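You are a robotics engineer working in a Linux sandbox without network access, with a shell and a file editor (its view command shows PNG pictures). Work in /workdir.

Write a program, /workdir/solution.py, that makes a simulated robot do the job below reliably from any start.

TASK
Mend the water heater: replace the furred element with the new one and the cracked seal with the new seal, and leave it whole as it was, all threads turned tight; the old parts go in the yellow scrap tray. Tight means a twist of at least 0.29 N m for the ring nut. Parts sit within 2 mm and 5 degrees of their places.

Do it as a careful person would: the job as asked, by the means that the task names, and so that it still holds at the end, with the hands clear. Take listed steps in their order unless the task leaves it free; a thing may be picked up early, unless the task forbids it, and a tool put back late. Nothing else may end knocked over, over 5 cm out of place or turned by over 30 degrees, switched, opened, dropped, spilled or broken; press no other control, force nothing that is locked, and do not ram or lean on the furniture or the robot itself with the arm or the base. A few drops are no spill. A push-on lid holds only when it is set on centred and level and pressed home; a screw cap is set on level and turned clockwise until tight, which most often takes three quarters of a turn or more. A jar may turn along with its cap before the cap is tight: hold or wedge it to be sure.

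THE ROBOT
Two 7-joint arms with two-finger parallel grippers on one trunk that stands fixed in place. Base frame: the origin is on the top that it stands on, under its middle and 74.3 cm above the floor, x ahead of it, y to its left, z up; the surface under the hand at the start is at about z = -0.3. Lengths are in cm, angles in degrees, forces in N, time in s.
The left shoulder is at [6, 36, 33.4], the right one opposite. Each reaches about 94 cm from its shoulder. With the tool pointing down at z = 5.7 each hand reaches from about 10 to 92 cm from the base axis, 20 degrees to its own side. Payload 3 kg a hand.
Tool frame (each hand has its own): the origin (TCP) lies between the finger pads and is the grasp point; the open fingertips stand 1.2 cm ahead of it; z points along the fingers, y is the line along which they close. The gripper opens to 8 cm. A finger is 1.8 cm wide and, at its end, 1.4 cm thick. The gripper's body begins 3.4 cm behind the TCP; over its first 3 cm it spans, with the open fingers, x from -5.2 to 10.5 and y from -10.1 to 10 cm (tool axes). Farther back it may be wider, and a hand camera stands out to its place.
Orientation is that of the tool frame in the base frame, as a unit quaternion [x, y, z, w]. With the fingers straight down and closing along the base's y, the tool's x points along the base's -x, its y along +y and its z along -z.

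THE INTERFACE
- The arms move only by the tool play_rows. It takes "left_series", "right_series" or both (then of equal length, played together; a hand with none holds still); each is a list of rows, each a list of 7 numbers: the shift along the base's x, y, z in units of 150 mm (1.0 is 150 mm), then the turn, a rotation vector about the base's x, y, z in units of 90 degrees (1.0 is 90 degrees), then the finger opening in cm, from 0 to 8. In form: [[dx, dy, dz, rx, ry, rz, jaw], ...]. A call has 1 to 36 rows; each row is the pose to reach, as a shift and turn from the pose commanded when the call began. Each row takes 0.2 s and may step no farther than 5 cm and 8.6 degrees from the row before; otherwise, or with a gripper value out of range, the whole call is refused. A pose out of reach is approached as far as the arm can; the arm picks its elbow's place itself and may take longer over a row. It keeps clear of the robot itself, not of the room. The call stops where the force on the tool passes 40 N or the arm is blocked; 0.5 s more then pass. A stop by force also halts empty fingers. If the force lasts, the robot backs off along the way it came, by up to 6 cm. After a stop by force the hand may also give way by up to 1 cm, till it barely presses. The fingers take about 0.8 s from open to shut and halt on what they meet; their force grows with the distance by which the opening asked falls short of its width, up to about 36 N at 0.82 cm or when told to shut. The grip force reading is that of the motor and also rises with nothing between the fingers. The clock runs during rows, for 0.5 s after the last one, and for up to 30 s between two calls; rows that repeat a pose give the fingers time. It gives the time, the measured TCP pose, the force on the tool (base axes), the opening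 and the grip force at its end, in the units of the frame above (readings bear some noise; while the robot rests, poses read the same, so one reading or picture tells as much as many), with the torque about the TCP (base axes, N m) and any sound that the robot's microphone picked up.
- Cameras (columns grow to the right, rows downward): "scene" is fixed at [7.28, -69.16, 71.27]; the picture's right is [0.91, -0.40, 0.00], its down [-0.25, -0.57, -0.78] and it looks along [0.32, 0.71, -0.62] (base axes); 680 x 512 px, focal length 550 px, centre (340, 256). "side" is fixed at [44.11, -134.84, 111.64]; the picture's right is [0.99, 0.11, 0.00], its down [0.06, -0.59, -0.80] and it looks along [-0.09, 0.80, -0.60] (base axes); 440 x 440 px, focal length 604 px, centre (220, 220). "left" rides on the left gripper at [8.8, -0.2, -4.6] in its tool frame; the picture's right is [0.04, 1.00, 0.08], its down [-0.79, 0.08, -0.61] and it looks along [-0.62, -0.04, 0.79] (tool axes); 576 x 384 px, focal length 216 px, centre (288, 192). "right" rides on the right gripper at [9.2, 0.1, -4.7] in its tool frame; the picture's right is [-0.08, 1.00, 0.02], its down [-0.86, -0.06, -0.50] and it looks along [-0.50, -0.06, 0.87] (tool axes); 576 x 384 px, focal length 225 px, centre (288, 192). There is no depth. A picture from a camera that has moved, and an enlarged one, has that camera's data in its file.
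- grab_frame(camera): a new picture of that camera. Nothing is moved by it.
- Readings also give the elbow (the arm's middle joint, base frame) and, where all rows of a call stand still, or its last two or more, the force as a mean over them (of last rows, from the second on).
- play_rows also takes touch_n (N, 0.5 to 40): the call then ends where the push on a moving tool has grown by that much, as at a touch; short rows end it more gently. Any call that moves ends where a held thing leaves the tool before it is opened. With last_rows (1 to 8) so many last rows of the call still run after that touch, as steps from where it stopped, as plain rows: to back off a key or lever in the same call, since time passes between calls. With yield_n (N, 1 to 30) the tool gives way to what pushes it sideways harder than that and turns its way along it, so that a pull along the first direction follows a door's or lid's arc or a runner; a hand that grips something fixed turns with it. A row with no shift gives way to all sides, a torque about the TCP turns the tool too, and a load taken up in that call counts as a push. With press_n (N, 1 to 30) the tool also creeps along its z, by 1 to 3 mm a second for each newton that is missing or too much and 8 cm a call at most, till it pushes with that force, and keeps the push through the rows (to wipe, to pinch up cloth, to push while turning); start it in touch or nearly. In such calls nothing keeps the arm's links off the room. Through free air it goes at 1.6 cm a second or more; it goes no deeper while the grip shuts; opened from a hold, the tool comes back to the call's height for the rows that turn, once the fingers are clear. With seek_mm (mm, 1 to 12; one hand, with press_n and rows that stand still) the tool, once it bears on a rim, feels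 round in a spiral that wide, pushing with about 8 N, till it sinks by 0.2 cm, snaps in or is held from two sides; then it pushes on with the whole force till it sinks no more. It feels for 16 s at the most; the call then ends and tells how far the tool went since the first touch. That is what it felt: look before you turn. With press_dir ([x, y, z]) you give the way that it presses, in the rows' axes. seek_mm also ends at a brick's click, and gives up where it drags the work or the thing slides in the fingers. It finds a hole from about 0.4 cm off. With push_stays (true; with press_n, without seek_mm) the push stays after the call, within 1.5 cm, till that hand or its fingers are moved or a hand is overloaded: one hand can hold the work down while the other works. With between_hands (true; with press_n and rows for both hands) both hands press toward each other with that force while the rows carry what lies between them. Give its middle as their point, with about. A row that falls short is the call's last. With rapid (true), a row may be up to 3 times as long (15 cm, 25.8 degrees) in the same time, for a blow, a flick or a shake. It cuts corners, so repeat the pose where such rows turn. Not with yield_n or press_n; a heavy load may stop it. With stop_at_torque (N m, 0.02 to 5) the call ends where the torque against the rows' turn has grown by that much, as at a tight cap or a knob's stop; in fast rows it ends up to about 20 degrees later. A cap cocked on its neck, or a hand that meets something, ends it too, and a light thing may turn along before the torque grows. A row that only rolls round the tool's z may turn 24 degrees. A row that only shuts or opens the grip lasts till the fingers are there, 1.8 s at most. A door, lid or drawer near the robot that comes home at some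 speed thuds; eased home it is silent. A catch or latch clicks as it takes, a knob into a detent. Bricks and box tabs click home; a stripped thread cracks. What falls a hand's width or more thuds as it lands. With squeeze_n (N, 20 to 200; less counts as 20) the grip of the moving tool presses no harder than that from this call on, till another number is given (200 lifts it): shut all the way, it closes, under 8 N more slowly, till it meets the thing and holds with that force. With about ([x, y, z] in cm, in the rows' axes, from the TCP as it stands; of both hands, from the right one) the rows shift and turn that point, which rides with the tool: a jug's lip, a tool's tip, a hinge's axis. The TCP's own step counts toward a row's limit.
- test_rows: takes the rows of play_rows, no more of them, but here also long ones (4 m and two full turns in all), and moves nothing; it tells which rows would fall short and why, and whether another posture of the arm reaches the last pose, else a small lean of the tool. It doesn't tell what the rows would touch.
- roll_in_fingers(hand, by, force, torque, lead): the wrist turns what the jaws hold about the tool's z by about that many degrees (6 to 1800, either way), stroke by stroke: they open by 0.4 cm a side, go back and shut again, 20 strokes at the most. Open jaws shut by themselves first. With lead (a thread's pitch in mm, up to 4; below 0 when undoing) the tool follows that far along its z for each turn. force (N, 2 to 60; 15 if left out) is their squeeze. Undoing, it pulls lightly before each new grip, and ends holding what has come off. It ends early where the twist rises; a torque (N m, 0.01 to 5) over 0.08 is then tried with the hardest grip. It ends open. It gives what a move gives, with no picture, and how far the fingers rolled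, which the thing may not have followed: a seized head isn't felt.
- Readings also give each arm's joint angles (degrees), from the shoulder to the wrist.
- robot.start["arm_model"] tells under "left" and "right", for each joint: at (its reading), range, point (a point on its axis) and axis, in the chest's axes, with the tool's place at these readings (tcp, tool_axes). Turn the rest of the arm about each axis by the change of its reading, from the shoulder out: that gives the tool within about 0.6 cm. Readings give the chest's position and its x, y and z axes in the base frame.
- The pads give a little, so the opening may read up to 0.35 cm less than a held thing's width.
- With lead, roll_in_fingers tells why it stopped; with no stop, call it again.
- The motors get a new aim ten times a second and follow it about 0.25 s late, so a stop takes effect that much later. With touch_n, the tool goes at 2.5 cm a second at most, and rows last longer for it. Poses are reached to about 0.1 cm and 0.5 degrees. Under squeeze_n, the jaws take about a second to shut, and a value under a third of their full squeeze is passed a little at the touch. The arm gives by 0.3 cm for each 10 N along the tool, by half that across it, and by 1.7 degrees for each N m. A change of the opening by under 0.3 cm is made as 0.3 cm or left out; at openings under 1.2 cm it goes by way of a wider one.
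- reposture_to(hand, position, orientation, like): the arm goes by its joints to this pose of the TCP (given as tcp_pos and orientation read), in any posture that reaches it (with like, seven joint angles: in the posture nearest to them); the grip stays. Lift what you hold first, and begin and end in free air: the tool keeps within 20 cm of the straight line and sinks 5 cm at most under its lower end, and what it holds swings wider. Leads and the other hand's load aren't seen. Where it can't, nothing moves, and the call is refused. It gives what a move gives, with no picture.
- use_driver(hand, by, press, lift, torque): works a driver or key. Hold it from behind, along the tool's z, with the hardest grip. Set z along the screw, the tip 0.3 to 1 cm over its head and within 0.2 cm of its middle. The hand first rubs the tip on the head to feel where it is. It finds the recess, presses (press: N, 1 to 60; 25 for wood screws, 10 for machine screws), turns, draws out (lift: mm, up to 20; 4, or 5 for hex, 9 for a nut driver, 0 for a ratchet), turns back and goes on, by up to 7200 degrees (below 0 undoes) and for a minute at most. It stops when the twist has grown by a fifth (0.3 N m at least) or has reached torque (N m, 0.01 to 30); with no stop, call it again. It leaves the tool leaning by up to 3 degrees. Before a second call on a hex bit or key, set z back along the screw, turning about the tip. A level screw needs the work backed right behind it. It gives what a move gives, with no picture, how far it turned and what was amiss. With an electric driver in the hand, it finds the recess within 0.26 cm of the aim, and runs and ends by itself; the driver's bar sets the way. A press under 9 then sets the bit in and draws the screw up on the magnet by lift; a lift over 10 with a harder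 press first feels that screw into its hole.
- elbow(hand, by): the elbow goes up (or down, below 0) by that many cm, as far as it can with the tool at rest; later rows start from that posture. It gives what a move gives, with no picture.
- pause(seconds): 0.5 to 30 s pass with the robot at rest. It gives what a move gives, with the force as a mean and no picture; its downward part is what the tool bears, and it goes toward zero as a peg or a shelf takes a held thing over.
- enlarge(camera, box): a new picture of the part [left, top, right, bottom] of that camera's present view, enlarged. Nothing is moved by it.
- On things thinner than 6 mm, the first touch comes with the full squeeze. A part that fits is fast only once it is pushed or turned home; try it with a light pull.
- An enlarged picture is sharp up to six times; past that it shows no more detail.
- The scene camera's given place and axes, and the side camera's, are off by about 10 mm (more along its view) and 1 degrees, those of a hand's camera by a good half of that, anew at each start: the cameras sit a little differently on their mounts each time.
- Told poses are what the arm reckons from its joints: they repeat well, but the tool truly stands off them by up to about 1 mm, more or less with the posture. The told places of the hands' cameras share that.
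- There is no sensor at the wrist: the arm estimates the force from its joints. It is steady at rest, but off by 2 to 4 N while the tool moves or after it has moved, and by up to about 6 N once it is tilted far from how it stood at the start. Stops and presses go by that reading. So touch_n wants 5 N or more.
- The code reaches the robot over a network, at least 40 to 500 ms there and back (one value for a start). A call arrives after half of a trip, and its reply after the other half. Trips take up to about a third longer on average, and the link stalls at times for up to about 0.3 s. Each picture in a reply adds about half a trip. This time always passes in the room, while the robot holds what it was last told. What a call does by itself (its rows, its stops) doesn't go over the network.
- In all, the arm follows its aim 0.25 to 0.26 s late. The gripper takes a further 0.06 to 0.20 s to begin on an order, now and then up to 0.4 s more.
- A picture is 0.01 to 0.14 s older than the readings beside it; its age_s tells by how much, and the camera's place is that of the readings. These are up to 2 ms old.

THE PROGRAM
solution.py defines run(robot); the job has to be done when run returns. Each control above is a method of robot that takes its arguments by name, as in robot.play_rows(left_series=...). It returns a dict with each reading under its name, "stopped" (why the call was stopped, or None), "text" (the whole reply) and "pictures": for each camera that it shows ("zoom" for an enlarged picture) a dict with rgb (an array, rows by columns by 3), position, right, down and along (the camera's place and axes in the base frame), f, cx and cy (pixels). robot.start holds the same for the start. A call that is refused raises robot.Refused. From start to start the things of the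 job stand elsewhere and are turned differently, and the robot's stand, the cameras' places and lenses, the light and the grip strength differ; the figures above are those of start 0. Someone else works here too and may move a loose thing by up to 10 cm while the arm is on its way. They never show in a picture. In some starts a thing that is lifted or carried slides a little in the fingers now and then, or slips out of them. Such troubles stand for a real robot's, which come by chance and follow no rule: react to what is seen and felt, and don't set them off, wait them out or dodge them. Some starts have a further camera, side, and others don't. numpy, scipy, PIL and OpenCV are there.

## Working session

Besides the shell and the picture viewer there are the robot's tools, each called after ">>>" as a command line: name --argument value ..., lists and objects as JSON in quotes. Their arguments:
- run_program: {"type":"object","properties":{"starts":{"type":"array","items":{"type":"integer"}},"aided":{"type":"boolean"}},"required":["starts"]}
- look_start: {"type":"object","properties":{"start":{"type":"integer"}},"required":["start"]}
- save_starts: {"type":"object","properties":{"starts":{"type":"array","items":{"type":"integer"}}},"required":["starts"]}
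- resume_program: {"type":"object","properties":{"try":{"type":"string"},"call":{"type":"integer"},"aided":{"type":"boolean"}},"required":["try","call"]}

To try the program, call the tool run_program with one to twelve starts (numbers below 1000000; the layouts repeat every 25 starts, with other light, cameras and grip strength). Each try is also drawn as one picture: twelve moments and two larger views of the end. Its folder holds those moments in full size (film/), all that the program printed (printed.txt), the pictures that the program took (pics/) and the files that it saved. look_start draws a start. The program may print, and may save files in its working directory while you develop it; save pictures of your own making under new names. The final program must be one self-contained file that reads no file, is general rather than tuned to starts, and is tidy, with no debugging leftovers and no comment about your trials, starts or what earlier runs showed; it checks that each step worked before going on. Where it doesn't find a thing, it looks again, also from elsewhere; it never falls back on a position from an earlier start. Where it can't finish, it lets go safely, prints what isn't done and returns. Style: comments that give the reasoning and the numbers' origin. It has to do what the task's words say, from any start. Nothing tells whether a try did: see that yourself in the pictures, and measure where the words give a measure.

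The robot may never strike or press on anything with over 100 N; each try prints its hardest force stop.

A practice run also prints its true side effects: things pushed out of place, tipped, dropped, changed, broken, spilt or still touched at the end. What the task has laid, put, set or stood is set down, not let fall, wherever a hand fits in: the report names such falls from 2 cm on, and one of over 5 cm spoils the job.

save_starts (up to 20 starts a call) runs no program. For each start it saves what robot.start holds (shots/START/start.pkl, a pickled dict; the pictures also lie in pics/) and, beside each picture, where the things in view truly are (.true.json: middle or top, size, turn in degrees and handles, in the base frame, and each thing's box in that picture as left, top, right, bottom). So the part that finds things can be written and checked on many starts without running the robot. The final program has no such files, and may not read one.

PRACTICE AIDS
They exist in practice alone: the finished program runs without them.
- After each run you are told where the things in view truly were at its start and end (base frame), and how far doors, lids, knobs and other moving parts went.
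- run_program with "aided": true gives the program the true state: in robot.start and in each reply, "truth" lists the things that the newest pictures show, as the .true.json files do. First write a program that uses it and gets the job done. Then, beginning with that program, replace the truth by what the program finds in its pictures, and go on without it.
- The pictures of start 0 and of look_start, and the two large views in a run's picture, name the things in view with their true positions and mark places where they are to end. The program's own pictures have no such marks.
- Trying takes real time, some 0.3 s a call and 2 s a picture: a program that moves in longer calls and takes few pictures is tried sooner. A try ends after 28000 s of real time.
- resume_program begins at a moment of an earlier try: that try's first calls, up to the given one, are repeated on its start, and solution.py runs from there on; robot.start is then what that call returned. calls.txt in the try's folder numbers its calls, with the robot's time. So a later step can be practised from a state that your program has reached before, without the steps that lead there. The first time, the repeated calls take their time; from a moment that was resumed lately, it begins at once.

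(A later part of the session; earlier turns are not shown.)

>>> run_program --starts '[196,200,205,206,207,208,210,213,218,221,225,229]' --aided true

```text
start 196: the program ran to its end; ended at 538 s after 291 calls; force stops 0; side effects: none; picture: runs/070_start196/film.png
truly, at the start (base frame, cm): new seal middle [16.7, 4.2, 0.4], turned 32.0 degrees; new element middle [30.6, 12.1, 6.9], turned 15.0 degrees; ring nut middle [32.6, 4.9, 12.2], turned -94.0 degrees; furred element middle [32.6, 4.9, 10.6], turned -94.0 degrees; yellow scrap tray top [23.9, 27.5, 0.3], turned -102.0 degrees; yellow scrap tray middle [23.9, 27.5, 1.4], turned -102.0 degrees; leaflet middle [57.5, 22.8, 13.6], turned -99.0 degrees; element stand middle [41.2, -14.7, 4.6], turned -117.0 degrees
truly, at the end (base frame, cm): new seal middle [32.7, 5.0, 12.2], turned -32.0 degrees; new element middle [32.6, 5.0, 10.6], turned -92.0 degrees; ring nut middle [32.6, 4.9, 12.1], turned -117.0 degrees; furred element middle [29.5, 28.5, 6.5], turned -62.0 degrees; cracked seal middle [21.8, 30.0, 0.8], turned -63.0 degrees; yellow scrap tray top [23.9, 27.5, 0.3], turned -102.0 degrees
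The heater is mended, and the old parts are in the tray.
[538 42] end elbow (36.41, 538.0) press None

start 200: the program ran to its end; ended at 725 s after 374 calls; force stops 1, the hardest at 40 N; side effects: none; picture: runs/070_start200/film.png
truly, at the start (base frame, cm): new seal middle [21.3, -27.7, 0.1], turned -154.0 degrees; new element middle [24.3, -16.7, 5.7], turned 133.0 degrees; ring nut middle [34.1, 2.6, 11.6], turned -91.0 degrees; furred element middle [34.1, 2.6, 10.1], turned -91.0 degrees; yellow scrap tray top [28.9, 22.1, 0.1], turned -80.0 degrees; leaflet middle [57.1, 29.3, 13.2], turned -84.0 degrees; element stand middle [44.1, -21.8, 4.2], turned -4.0 degrees; yellow scrap tray middle [28.9, 22.1, 1.1], turned -80.0 degrees
truly, at the end (base frame, cm): new seal middle [34.1, 2.5, 11.6], turned -154.0 degrees; new element middle [34.2, 2.6, 10.1], turned -91.0 degrees; ring nut middle [34.1, 2.6, 11.5], turned -133.0 degrees; furred element middle [24.3, 21.1, 6.0], turned -59.0 degrees; cracked seal middle [31.3, 24.6, 0.5], turned 38.0 degrees; yellow scrap tray top [28.9, 22.1, 0.1], turned -80.0 degrees
Trying again to take the ring nut off: stopped in row 22 (right hand): the held thing left the tool.
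The heater is mended, and the old parts are in the tray.
[725 53] end elbow (36.79, 416.1) press None

start 205: the program ran to its end; ended at 611 s after 323 calls; force stops 0; side effects: none; picture: runs/070_start205/film.png
truly, at the start (base frame, cm): new seal middle [28.6, -18.8, 0.1], turned 101.0 degrees; new element middle [25.9, -32.5, 5.9], turned 44.0 degrees; ring nut middle [36.1, -3.3, 12.1], turned -96.0 degrees; furred element middle [36.1, -3.3, 10.6], turned -96.0 degrees; yellow scrap tray top [42.2, 15.5, 0.0], turned -98.0 degrees; leaflet middle [65.4, 22.4, 13.7], turned -100.0 degrees; element stand middle [49.3, -22.9, 4.4], turned -99.0 degrees; yellow scrap tray middle [42.2, 15.5, 1.1], turned -98.0 degrees
truly, at the end (base frame, cm): new seal middle [36.2, -3.2, 12.2], turned 175.0 degrees; new element middle [36.1, -3.2, 10.5], turned -96.0 degrees; ring nut middle [36.1, -3.3, 12.1], turned -121.0 degrees; furred element middle [37.8, 18.2, 6.3], turned -78.0 degrees; cracked seal middle [45.0, 19.3, 0.5], turned 22.0 degrees; yellow scrap tray top [42.2, 15.5, 0.0], turned -98.0 degrees
The heater is mended, and the old parts are in the tray.
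[611 44] end elbow (39.11, 370.8) press None

start 206: the program ran to its end; ended at 852 s after 490 calls; force stops 0; side effects: none; picture: runs/070_start206/film.png
truly, at the start (base frame, cm): new seal middle [21.3, -8.4, -0.2], turned 33.0 degrees; new element middle [19.6, -19.1, 5.3], turned -44.0 degrees; ring nut middle [35.1, -3.1, 11.0], turned -84.0 degrees; furred element middle [35.1, -3.1, 9.6], turned -84.0 degrees; yellow scrap tray top [17.5, 16.4, -0.2], turned -75.0 degrees; leaflet middle [56.7, 19.1, 12.6], turned -91.0 degrees; element stand middle [49.2, -13.2, 3.8], turned -128.0 degrees
truly, at the end (base frame, cm): new seal middle [35.1, -3.1, 11.1], turned -21.0 degrees; new element middle [35.0, -3.1, 9.6], turned -81.0 degrees; ring nut middle [47.9, -30.4, 0.9], turned -169.0 degrees; furred element middle [14.4, 11.4, 5.7], turned -35.0 degrees; cracked seal middle [22.1, 17.5, 0.3], turned 23.0 degrees; yellow scrap tray top [17.5, 16.4, -0.2], turned -75.0 degrees; element stand middle [49.2, -13.2, 3.8], turned -128.0 degrees
Trying again to screw the ring nut on tight: the ring nut has slid in the fingers.
Trying again to screw the ring nut on tight: the ring nut has slid in the fingers.
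Trying again to screw the ring nut on tight: the ring nut has slid in the fingers.
Trying again to screw the ring nut on tight: the ring nut has slid in the fingers.
Trying again to screw the ring nut on tight: the ring nut caught on something on the way down.
Trying again to screw the ring nut on tight: the ring nut has slid in the fingers.
Trying again to screw the ring nut on tight: the ring nut cannot be made out in the fingers.
Trying again to screw the ring nut on tight: the ring nut did not stay where it was put.
Trying again to screw the ring nut on tight: the ring nut lies otherwise than the grip was chosen for.
Trying again to screw the ring nut on tight: the ring nut is not where it was.
Trying again to screw the ring nut on tight: the ring nut lies otherwise than the grip was chosen for.
Trying again to screw the ring nut on tight: the ring nut has slid in the fingers.
Trying again to screw the ring nut on tight: the ring nut caught on something on the way down.
Trying again to screw the ring nut on tight: the ring nut caught on something on the way down.
Stopped: no attempt to screw the ring nut on tight worked. Not done: screw the ring nut on tight; see that the old parts are still in the tray.
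[852 81] end elbow (37.21, 657.1) press None

start 207: the program ran to its end; ended at 654 s after 305 calls; force stops 1, the hardest at 40 N; side effects: none; picture: runs/070_start207/film.png
truly, at the start (base frame, cm): new seal middle [24.4, -16.9, -0.3], turned -119.0 degrees; new element middle [44.0, -16.5, 5.4], turned 46.0 degrees; ring nut middle [29.3, -3.9, 11.5], turned -95.0 degrees; furred element middle [29.3, -3.9, 9.9], turned -95.0 degrees; yellow scrap tray top [29.2, 22.0, -0.4], turned -94.0 degrees; leaflet middle [51.7, 21.5, 11.5], turned -90.0 degrees; element stand middle [37.1, -27.1, 3.8], turned -45.0 degrees
truly, at the end (base frame, cm): new seal middle [29.3, -3.9, 11.5], turned -43.0 degrees; new element middle [29.3, -3.9, 9.9], turned 84.0 degrees; ring nut middle [29.3, -3.9, 11.4], turned 115.0 degrees; furred element middle [24.5, 22.5, 5.8], turned -54.0 degrees; cracked seal middle [34.3, 17.1, 0.1], turned -73.0 degrees; yellow scrap tray top [29.2, 22.1, -0.4], turned -94.0 degrees
The heater is mended, and the old parts are in the tray.
[654 41] end elbow (36.91, 377.6) press None

start 208: the program ran to its end; ended at 564 s after 298 calls; force stops 0; side effects: none; picture: runs/070_start208/film.png
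truly, at the start (base frame, cm): new seal middle [29.1, -18.0, 0.5], turned 108.0 degrees; new element middle [18.9, -4.5, 5.9], turned 65.0 degrees; ring nut middle [32.2, 0.2, 11.8], turned -83.0 degrees; furred element middle [32.2, 0.2, 10.3], turned -83.0 degrees; yellow scrap tray top [24.2, 17.2, 0.4], turned -77.0 degrees; leaflet middle [52.0, 35.8, 12.8], turned -91.0 degrees; element stand middle [49.4, -16.6, 4.5], turned -75.0 degrees
truly, at the end (base frame, cm): new seal middle [32.1, 0.3, 11.8], turned -144.0 degrees; new element middle [32.1, 0.2, 10.3], turned 96.0 degrees; ring nut middle [32.2, 0.2, 11.7], turned -150.0 degrees; furred element middle [18.7, 16.0, 6.4], turned -37.0 degrees; cracked seal middle [26.7, 19.7, 0.9], turned 61.0 degrees; yellow scrap tray top [24.2, 17.3, 0.4], turned -77.0 degrees
The heater is mended, and the old parts are in the tray.
[564 39] end elbow (36.98, 564.2) press None

start 210: the program ran to its end; ended at 775 s after 329 calls; force stops 0; side effects: none; picture: runs/070_start210/film.png
truly, at the start (base frame, cm): new seal middle [28.4, -7.9, -0.1], turned -59.0 degrees; new element middle [52.1, -12.5, 5.6], turned 171.0 degrees; ring nut middle [32.5, 6.6, 11.7], turned -87.0 degrees; furred element middle [32.5, 6.6, 10.1], turned -87.0 degrees; yellow scrap tray top [30.5, 28.7, -0.2], turned -90.0 degrees; leaflet middle [52.1, 44.6, 12.8], turned -86.0 degrees; element stand middle [39.3, -14.4, 4.1], turned -140.0 degrees; yellow scrap tray middle [30.5, 28.7, 1.0], turned -90.0 degrees
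truly, at the end (base frame, cm): new seal middle [32.5, 6.7, 11.7], turned -57.0 degrees; new element middle [32.5, 6.6, 10.1], turned -89.0 degrees; ring nut middle [32.5, 6.6, 11.6], turned 147.0 degrees; furred element middle [36.7, 28.8, 6.0], turned -70.0 degrees; cracked seal middle [28.5, 28.9, 0.3], turned -51.0 degrees; yellow scrap tray top [30.5, 28.7, -0.2], turned -90.0 degrees
The heater is mended, and the old parts are in the tray.
[775 39] end elbow (35.72, 288.8) press None

start 213: the program ran to its end; ended at 609 s after 326 calls; force stops 0; side effects: none; picture: runs/070_start213/film.png
truly, at the start (base frame, cm): new seal middle [19.1, -13.6, 0.2], turned 47.0 degrees; new element middle [17.9, -28.8, 5.9], turned -162.0 degrees; ring nut middle [33.4, -4.8, 12.0], turned -85.0 degrees; furred element middle [33.4, -4.8, 10.4], turned -85.0 degrees; yellow scrap tray top [21.8, 18.1, 0.1], turned -94.0 degrees; leaflet middle [52.2, 19.8, 14.0], turned -81.0 degrees; element stand middle [39.1, -21.0, 4.4], turned -3.0 degrees
truly, at the end (base frame, cm): new seal middle [33.4, -4.8, 12.0], turned 111.0 degrees; new element middle [33.4, -4.7, 10.4], turned -85.0 degrees; ring nut middle [33.4, -4.8, 11.9], turned 105.0 degrees; furred element middle [16.6, 14.4, 6.3], turned -34.0 degrees; cracked seal middle [26.6, 17.8, 0.6], turned 45.0 degrees; yellow scrap tray top [21.8, 18.1, 0.1], turned -94.0 degrees
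The heater is mended, and the old parts are in the tray.
[609 41] end elbow (38.98, 335.7) press None

start 218: the program ran to its end; ended at 687 s after 344 calls; force stops 0; side effects: none; picture: runs/070_start218/film.png
truly, at the start (base frame, cm): new seal middle [17.6, -18.4, -0.1], turned 79.0 degrees; new element middle [47.5, 2.7, 5.5], turned -148.0 degrees; ring nut middle [36.1, 7.1, 11.5], turned -83.0 degrees; furred element middle [36.1, 7.1, 10.0], turned -83.0 degrees; yellow scrap tray top [30.0, 28.2, -0.2], turned -91.0 degrees; element stand middle [45.2, -8.5, 4.0], turned -126.0 degrees; leaflet middle [60.4, 35.0, 13.3], turned -84.0 degrees; yellow scrap tray middle [30.0, 28.2, 1.0], turned -91.0 degrees
truly, at the end (base frame, cm): new seal middle [36.1, 7.1, 11.6], turned 27.0 degrees; new element middle [36.1, 7.1, 10.0], turned -83.0 degrees; ring nut middle [36.1, 7.1, 11.5], turned -107.0 degrees; furred element middle [24.9, 28.3, 5.9], turned -51.0 degrees; cracked seal middle [35.7, 28.1, 0.3], turned -53.0 degrees; yellow scrap tray top [30.0, 28.2, -0.2], turned -91.0 degrees
Trying again to fit the new element: the new element has slid in the fingers.
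The heater is mended, and the old parts are in the tray.
[686 46] end elbow (37.9, 355.1) press None

start 221: the program ran to its end; ended at 586 s after 298 calls; force stops 0; side effects: none; picture: runs/070_start221/film.png
truly, at the start (base frame, cm): new seal middle [16.7, 4.2, 0.4], turned 32.0 degrees; new element middle [30.6, 12.1, 6.9], turned 15.0 degrees; ring nut middle [32.6, 4.9, 12.2], turned -94.0 degrees; furred element middle [32.6, 4.9, 10.6], turned -94.0 degrees; yellow scrap tray top [23.9, 27.5, 0.3], turned -102.0 degrees
truly, at the end (base frame, cm): new seal middle [32.6, 5.0, 12.2], turned -32.0 degrees; new element middle [32.6, 5.0, 10.6], turned -92.0 degrees; ring nut middle [32.6, 4.9, 12.1], turned -142.0 degrees; furred element middle [29.4, 28.4, 6.5], turned -63.0 degrees; cracked seal middle [21.4, 27.9, 0.8], turned -63.0 degrees; yellow scrap tray top [23.9, 27.5, 0.3], turned -102.0 degrees
The heater is mended, and the old parts are in the tray.
[586 42] end elbow (33.81, 2.0) press None

start 225: the program ran to its end; ended at 736 s after 330 calls; force stops 0; side effects: none; picture: runs/070_start225/film.png
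truly, at the start (base frame, cm): new seal middle [21.3, -27.7, 0.1], turned -154.0 degrees; new element middle [24.3, -16.7, 5.7], turned 133.0 degrees; ring nut middle [34.1, 2.6, 11.6], turned -91.0 degrees; furred element middle [34.1, 2.6, 10.1], turned -91.0 degrees; yellow scrap tray top [28.9, 22.1, 0.1], turned -80.0 degrees; leaflet middle [57.1, 29.4, 13.2], turned -84.0 degrees; element stand middle [44.1, -21.7, 4.2], turned -4.0 degrees
truly, at the end (base frame, cm): new seal middle [34.1, 2.5, 11.6], turned -153.0 degrees; new element middle [34.1, 2.6, 10.1], turned -90.0 degrees; ring nut middle [34.1, 2.6, 11.5], turned -159.0 degrees; furred element middle [24.1, 21.1, 6.0], turned -59.0 degrees; cracked seal middle [33.6, 25.1, 0.5], turned 0.0 degrees; yellow scrap tray top [28.9, 22.1, 0.1], turned -80.0 degrees
The heater is mended, and the old parts are in the tray.
[736 42] end elbow (36.8, 386.6) press None

start 229: the program ran to its end; ended at 626 s after 326 calls; force stops 0; side effects: none; picture: runs/070_start229/film.png
truly, at the start (base frame, cm): new seal middle [20.8, 4.9, 0.2], turned -166.0 degrees; new element middle [32.0, -28.8, 6.0], turned -151.0 degrees; ring nut middle [33.2, 2.8, 12.2], turned -95.0 degrees; furred element middle [33.2, 2.8, 10.6], turned -95.0 degrees; yellow scrap tray top [35.7, 22.7, 0.1], turned -96.0 degrees; leaflet middle [63.7, 34.0, 14.1], turned -95.0 degrees; yellow scrap tray middle [35.7, 22.7, 1.2], turned -96.0 degrees
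truly, at the end (base frame, cm): new seal middle [33.2, 2.9, 12.3], turned 170.0 degrees; new element middle [33.1, 2.8, 10.6], turned -94.0 degrees; ring nut middle [33.2, 2.8, 12.1], turned -32.0 degrees; furred element middle [31.4, 23.1, 6.4], turned -56.0 degrees; cracked seal middle [41.1, 26.4, 0.6], turned -17.0 degrees; yellow scrap tray top [35.8, 22.7, 0.1], turned -96.0 degrees
Trying again to screw the ring nut on tight: the ring nut is not where it was.
The heater is mended, and the old parts are in the tray.
[626 43] end elbow (37.0, 625.8) press None
```

```bash
cd /workdir && grep -v "^\[[0-9 ]*\]       [rl] " runs/070_start206/log.txt | cut -c1-220 | sed -n '/== screw/,$p' | head -150
```

```text
[421 44] == screw the ring nut on tight call 236
[425 44]   survey 1 []
[431 44]   go right [ 41.1 -30.1   1. ] [90.0, array([-0.,  0., -0.])] cost 2.4 [1.7 0.  0. ]
[433 44]   saw#53 ring nut  [ 41.04 -30.12  -0.78] lean 0.6 yaw -120.0 s 0.991 [0.95] ERR [-0.05 -0.01 -0.13] tilt 0 dyaw -20.0
[435 45]   saw#54 ring nut  [ 41.04 -30.13  -0.75] lean 0.5 yaw -120.0 s 0.991 [0.95 0.92] ERR [-0.06 -0.02 -0.1 ] tilt 0 dyaw -20.0
[437 45]    lower False 0.02
[440 45]   saw#55 ring nut  [ 41.03 -29.66   0.35] lean 7.5 yaw -120.1 s 0.991 [0.81] ERR [-0.08  0.64 -1.01] tilt 0 dyaw -20.1
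[440 45]    in hand [-0.47 -0.03  0.83] [ 0.4  7.  -0. ]
[440 45]    route 0 32 [[41, -30, 5], [39, -27, 6], [37, -22, 7], [34, -18, 12], [33, -13, 15], [34, -8, 22], [36, -3, 22]]
[449 45]   go right [35.8 -3.1 13. ] [176.0, array([-0., -7.,  0.])] cost 0.9 None
[450 46]   saw#56 ring nut  [38.27 -3.77 20.26] lean 30.7 yaw -37.6 s 0.991 [0.83] ERR [ 1.69 -0.58 -0.41] tilt 7 dyaw -23.6
[450 46]    in hand [ 3.19  0.48 -1.16] [-1.  30.6  0.4]
Trying again to screw the ring nut on tight: the ring nut has slid in the fingers.
[455 46] == screw the ring nut on tight call 257
[455 46]   saw#57 ring nut  [38.66 -3.51 22.62] lean 31.1 yaw -37.7 s 0.991 [0.83] ERR [ 2.07 -0.33 -0.25] tilt 7 dyaw -23.7
[455 46]    in hand [ 0.36 -0.35 -0.12] [ 0.3  0.5 -0.3]
[455 47]    route 0 28 [[36, -3, 23], [33, -8, 20], [33, -14, 14], [35, -19, 11], [38, -23, 7], [41, -28, 7]]
[463 47]   go right [ 41.2 -28.2   2.4] [90.0, array([  1., -28.,  -0.])] cost 20.3 None
[464 47]   saw#58 ring nut  [ 40.8  -30.75   8.78] lean 12.0 yaw -120.3 s 0.991 [0.97] ERR [-0.39 -2.23 -1.1 ] tilt 29 dyaw -21.3
[464 47]    in hand [ 0.39  0.26 -0.14] [-0.2  2.4  0.2]
[468 47]    lower False 0.02
[471 47]    lower True -0.32
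[474 47]   saw#59 ring nut  [ 41.81 -29.39   0.61] lean 11.6 yaw -120.1 s 0.991 [0.66] ERR [ 0.68 -1.78  1.23] tilt 0 dyaw -42.1
[474 47] == screw the ring nut on tight call 269
[481 47]    straighten right [-10. -34.  30. 122.  21. 105.  16.] [  7. -31.  18. 123.  16. 103.  23.]
[482 47]   survey 1 ['ring nut']
[486 47]   survey 2 ['ring nut']
[493 47]    straighten right [  12.   -6.   51.  100.  -11.   77. -115.] [  34.   -4.   30.  100.  -14.   77. -113.]
[495 47]   survey 3 ['ring nut']
[498 48]   survey 4 ['ring nut']
[498 48]   find ring nut 1.5 [(0.67, [35.0, -3.0, 11.0]), (0.66, [35.0, -2.0, 15.0]), (0.59, [34.0, -3.0, 14.0])]
[498 48]   find ring nut 15 [(0.92, [41.0, -27.0, -1.0])]
[498 48]   saw#64 ring nut  [ 41.04 -27.41  -0.72] lean 1.1 yaw 0.0 s 0.991 [0.94 0.88 0.87 0.93 0.98] ERR [-0.09 -0.11 -0.07] tilt 0 dyaw 78.0
[504 49]   go right [ 41.  -27.4   1. ] [120.0, array([-0., -0., -0.])] cost 8.1 [1.7 0.  0. ]
[507 49]   saw#65 ring nut  [ 41.   -27.35  -0.78] lean 0.6 yaw 0.0 s 0.991 [0.93] ERR [-0.1  -0.04 -0.13] tilt 0 dyaw 78.0
[508 49]   saw#66 ring nut  [ 41.02 -27.38  -0.72] lean 0.6 yaw 0.0 s 0.991 [0.94 0.92] ERR [-0.08 -0.06 -0.07] tilt 0 dyaw 78.0
[511 49]    lower False -0.03
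[514 50]   saw#67 ring nut  [ 40.81 -26.88   0.33] lean 8.6 yaw 0.4 s 0.991 [0.8] ERR [-0.42  0.7  -1.14] tilt 0 dyaw 78.4
[514 50]    in hand [-0.56 -0.06  0.95] [ 1.2  8.  -0.1]
[514 50]    route 0 32 [[41, -27, 5], [39, -24, 6], [35, -20, 6], [32, -16, 14], [30, -11, 15], [30, -6, 20], [34, -3, 22]]
[523 50]   go right [34.2 -3.2 13.1] [6.0, array([-1., -8., -0.])] cost 4.0 None
[524 51]   saw#68 ring nut  [32.39 -3.2  19.09] lean 35.0 yaw -109.1 s 0.991 [0.78] ERR [-0.93  0.09 -1.64] tilt 9 dyaw 82.9
[524 51]    in hand [2.68 0.2  0.04] [-0.2 35.1  0. ]
Trying again to screw the ring nut on tight: the ring nut has slid in the fingers.
[529 51] == screw the ring nut on tight call 304
[529 51]   saw#69 ring nut  [34.56 -3.08 21.69] lean 8.7 yaw -113.5 s 0.991 [0.78] ERR [ 0.68  0.2  -1.07] tilt 9 dyaw 78.5
[529 51]    in hand [-2.23 -0.1   0.  ] [  2.1 -26.6  -1.3]
[529 51]    route 0 31 [[34, -3, 22], [34, -3, 22], [35, -3, 22], [35, -3, 22], [35, -3, 22], [35, -3, 22], [36, -3, 22]]
[537 51]   go right [35.7 -2.6 13.1] [205.0, array([ -3., -16.,   0.])] cost 9.7 None
[538 52]   saw#70 ring nut  [34.57 -3.27 19.09] lean 5.3 yaw 86.7 s 0.991 [0.81] ERR [-1.37 -0.68 -1.37] tilt 18 dyaw 77.7
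[538 52]    in hand [-0.32 -0.13  0.5 ] [-2.1  5.1  0.6]
[540 52]   saw#71 ring nut  [38.47 -1.39 16.99] lean 22.8 yaw 89.1 s 0.991 [0.85] ERR [ 1.46  0.78 -1.48] tilt 22 dyaw 80.1
[540 52]    in hand [ 3.58 -0.06 -1.23] [ 2.3 22.5 -1.5]
Trying again to screw the ring nut on tight: the ring nut has slid in the fingers.
[545 52] == screw the ring nut on tight call 314
[545 53]   saw#72 ring nut  [39.39 -0.21 21.42] lean 23.8 yaw 88.8 s 0.991 [0.94] ERR [ 2.34  1.99 -1.46] tilt 22 dyaw 79.8
[545 53]    in hand [ 1.3  -0.65 -0.58] [-1.1  1.1  1.2]
[545 53]    route 0 23 [[36, -2, 24], [36, -2, 24], [36, -2, 24], [35, -2, 24], [35, -1, 24], [35, -1, 24]]
[552 53]   go right [34.5 -0.8 14.7] [85.0, array([ -2., -45.,  -0.])] cost 10.0 None
[553 54]   saw#73 ring nut  [34.25 -3.01 18.5 ] lean 0.5 yaw -34.1 s 0.991 [0.83] ERR [-0.45 -2.2  -3.55] tilt 46 dyaw 72.9
[553 54]    in hand [0.73 0.83 0.7 ] [ 0.2  0.5 -0.2]
Trying again to screw the ring nut on tight: the ring nut has slid in the fingers.
[558 54] == screw the ring nut on tight call 322
[558 54]   saw#74 ring nut  [34.28 -3.04 19.15] lean 1.3 yaw -34.2 s 0.991 [0.8] ERR [-0.44 -2.22 -3.6 ] tilt 46 dyaw 72.8
[558 54]    in hand [ 0.02 -0.04 -0.04] [ 0.4  0.5 -0.4]
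[560 54]   go right [35.4 -0.9 15.7] [85.0, array([ -3., -46.,  -0.])] cost 16.0 None
[561 55]   saw#75 ring nut  [35.06 -3.25 19.32] lean 0.8 yaw -34.2 s 0.991 [0.81] ERR [-0.46 -2.45 -3.73] tilt 47 dyaw 72.8
[561 55]    in hand [ 0.24 -0.09 -0.07] [ 0.7  0.  -0.8]
[563 56]   saw#76 ring nut  [35.04 -3.14 17.13] lean 3.0 yaw -34.1 s 0.991 [0.81] ERR [-0.45 -2.36 -3.72] tilt 47 dyaw 71.9
[563 56]    in hand [ 0.05 -0.01 -0.02] [-0.1  3.2  0.4]
[568 56]    lower True 1.37
[571 56]    lower True 1.37
Trying again to screw the ring nut on tight: the ring nut caught on something on the way down.
[576 56] == screw the ring nut on tight call 335
[576 56]   saw#77 ring nut  [34.08 -5.46 18.08] lean 11.1 yaw -32.9 s 0.991 [0.9] ERR [-1.37 -4.06 -4.6 ] tilt 51 dyaw 72.1
[576 56]    in hand [ 2.13  0.67 -1.24] [ 1.7 11.  -2. ]
[576 57]    route 0 28 [[35, -1, 27], [35, -2, 27], [35, -3, 27], [34, -4, 27], [34, -5, 27], [34, -6, 27]]
[584 57]   go right [33.5 -6.2 17.4] [263.0, array([ -7., -60.,  -0.])] cost 22.5 None
[585 58]   saw#78 ring nut  [35.47 -2.97 19.7 ] lean 1.6 yaw 146.1 s 0.991 [0.68] ERR [ 1.84  3.26 -5.05] tilt 62 dyaw 68.1
[585 58]    in hand [-0.08  0.4  -0.22] [-0.7 -1.1  1.1]
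[587 58]   saw#79 ring nut  [ 34.18 -14.96  19.21] lean 87.9 yaw 172.0 s 0.991 [0.7] ERR [ 1.06 -6.92 -4.53] tilt 61 dyaw -85.0
[587 58]    in hand [-7.82  0.16  9.1 ] [ -2.2 -88.1   0.6]
Trying again to screw the ring nut on tight: the ring nut has slid in the fingers.
[592 58] == screw the ring nut on tight call 345
[592 59]   not located ring nut [0.61538462] [ 34.22329485 -15.13958511  19.59946024]
[592 59]    in hand [ 0.  0. -0.] [ 0. -0. -0.]
[592 60]    route 0 49 [[33, -6, 26], [34, -6, 29], [35, -6, 29], [37, -6, 29], [38, -5, 29], [39, -5, 29], [40, -4, 28]]
[606 60]   go right [39.6 -4.2 19. ] [7.0, array([-3., 29., -0.])] cost 0.7 None
[606 61]   not located ring nut [0.58156028] [33.77355772 -5.17758601 21.55089808]
[606 61]    in hand [-0.  0.  0.] [-0. -0.  0.]
Trying again to screw the ring nut on tight: the ring nut cannot be made out in the fingers.
[612 61] == screw the ring nut on tight call 354
[612 62]   not located ring nut [0.59574468] [33.79268003 -5.20380469 21.56301631]
[612 62]    in hand [ 0.  0. -0.] [-0. -0.  0.]
[612 62]    route 0 27 [[40, -4, 29], [36, -6, 29], [36, -11, 22], [36, -16, 17], [36, -20, 13], [39, -24, 13], [43, -26, 13]]
[620 62]   go right [ 42.6 -25.7   7.7] [91.0, array([-3., 29.,  0.])] cost 6.3 None
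[621 63]   not located ring nut [0.16513761] [ 41.32390027 -21.91624629   7.48713562]
[621 63]    in hand [ 0. -0.  0.] [ 0. -0.  0.]
[626 63]    lower False 0.05
[629 63]    lower False -0.82
[633 64]   not located ring nut [0.27710843] [ 42.68893822 -31.65450577  -2.01009783]
Trying again to screw the ring nut on tight: the ring nut did not stay where it was put.
[640 64] == screw the ring nut on tight call 369
[645 64]   survey 1 ['ring nut']
[648 64]   survey 2 ['ring nut']
[656 64]    straighten right [   9.   -7.   54.  100.  -10.   76. -115.] [  34.   -4.   30.  100.  -14.   77. -113.]
[657 64]   survey 3 ['ring nut']
[661 64]   survey 4 ['ring nut']
[661 65]   find ring nut 1.5 [(0.65, [35.0, -2.0, 16.0]), (0.64, [35.0, -2.0, 14.0]), (0.61, [35.0, -3.0, 12.0])]
[661 65]   find ring nut 15 [(0.79, [42.0, -35.0, -0.0])]
[661 66]   saw#89 ring nut  [ 42.39 -33.43  -0.54] lean 3.6 yaw -0.0 s 0.991 [0.67 0.55 0.61 0.72 0.78] ERR [-0.2  -7.63 -5.9 ] tilt 27 dyaw -75.0
[668 67]   go right [ 42.4 -33.4   2.5] [120.0, array([ 0., 10., -0.])] cost 8.6 [ 3.  0. 10.]
[670 67]   saw#90 ring nut  [ 41.7  -34.48  -0.53] lean 3.0 yaw 0.0 s 0.991 [0.76] ERR [-0.86 -8.85 -5.88] tilt 27 dyaw -75.0
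Trying again to screw the ring nut on tight: the ring nut lies otherwise than the grip was chosen for.
[678 67] == screw the ring nut on tight call 392
[683 67]    straighten right [-17. -37.  34. 122.  23. 107.  12.] [  6. -31.  18. 123.  16. 103.  22.]
[684 67]   survey 1 []
[690 69]   go right [ 41.8 -34.6   2.5] [30.0, array([-3., 10., -0.])] cost 9.2 [ 3.  0. 10.]
[692 69]   saw#92 ring nut  [ 41.76 -34.48  -0.53] lean 3.4 yaw -0.1 s 0.991 [0.82] ERR [-0.91 -8.84 -5.88] tilt 27 dyaw -75.1
[694 69]   not located ring nut [0.18367347 0.16666667] [ 41.35704279 -33.93251928  -1.56558727]
Trying again to screw the ring nut on tight: the ring nut is not where it was.
[702 69] == screw the ring nut on tight call 406
[705 70]   survey 1 ['ring nut']
[709 70]   survey 2 ['ring nut']
[716 70]    straighten right [   8.   -7.   54.  100.  -10.   76. -116.] [  34.   -5.   30.  100.  -14.   77. -113.]
[718 70]   survey 3 ['ring nut']
[721 70]   survey 4 ['ring nut']
[721 70]   find ring nut 1.5 [(0.67, [34.0, -3.0, 11.0]), (0.65, [35.0, -2.0, 13.0]), (0.65, [35.0, -2.0, 15.0])]
[721 70]   find ring nut 15 [(0.76, [36.0, -32.0, -1.0])]
[721 71]   saw#98 ring nut  [ 36.79 -30.62  -1.11] lean 8.1 yaw -0.5 s 0.991 [0.73 0.61 0.67 0.67 0.78] ERR [ 0.85  1.02 -0.47] tilt 180 dyaw 83.5
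[728 72]   go right [ 37.  -30.5   1.4] [195.0, array([-4.,  3., -0.])] cost 12.8 [ 1.7  0.  10. ]
[730 73]   saw#99 ring nut  [ 36.06 -31.53  -0.6 ] lean 2.1 yaw -0.2 s 0.991 [0.74] ERR [ 0.01 -0.01  0.05] tilt 180 dyaw 83.8
Trying again to screw the ring nut on tight: the ring nut lies otherwise than the grip was chosen for.
[738 73] == screw the ring nut on tight call 429
[746 73]    straighten right [-27. -41.  40. 121.  27. 110.   7.] [  7. -31.  18. 123.  16. 103.  23.]
[748 73]   survey 1 []
[756 74]   go right [ 36.1 -31.5   1.1] [150.0, array([-2.,  9., -0.])] cost 9.9 [ 1.7  0.  10. ]
[758 74]   saw#101 ring nut  [ 36.07 -31.52  -0.56] lean 2.0 yaw -0.2 s 0.991 [0.7] ERR [ 0.02 -0.04  0.09] tilt 180 dyaw 83.8
[760 75]   saw#102 ring nut  [ 36.06 -31.51  -0.64] lean 1.8 yaw -0.2 s 0.991 [0.69 0.72] ERR [-0.   -0.03  0.01] tilt 180 dyaw 83.8
[763 75]    lower False -0.01
[766 75]   saw#103 ring nut  [ 35.68 -31.33   0.26] lean 12.2 yaw 0.0 s 0.991 [0.85] ERR [-0.66  0.39 -1.12] tilt 180 dyaw 84.0
[766 75]    in hand [-0.53  0.02  1.  ] [-2.6 13.7 -0.1]
[766 75]    route 0 36 [[36, -32, 5], [39, -28, 7], [37, -23, 7], [33, -18, 9], [30, -12, 14], [32, -7, 20]]
[776 75]   go right [34.2 -3.7 13.1] [36.0, array([ 3., -4.,  0.])] cost 18.7 None
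[777 76]   saw#104 ring nut  [34.31 -3.82 19.37] lean 15.4 yaw -113.8 s 0.991 [0.8] ERR [ 0.45  0.02 -1.13] tilt 168 dyaw 82.2
[777 76]    in hand [ 0.96 -0.16  0.07] [-0.4 15.3  0.1]
Trying again to screw the ring nut on tight: the ring nut has slid in the fingers.
[782 76] == screw the ring nut on tight call 453
[782 77]   saw#105 ring nut  [34.72 -3.14 21.88] lean 0.8 yaw -113.8 s 0.991 [0.77] ERR [ 0.51  0.45 -0.87] tilt 168 dyaw 82.2
[782 77]    in hand [-0.72  0.24 -0.26] [  0.1 -16.2  -0. ]
```

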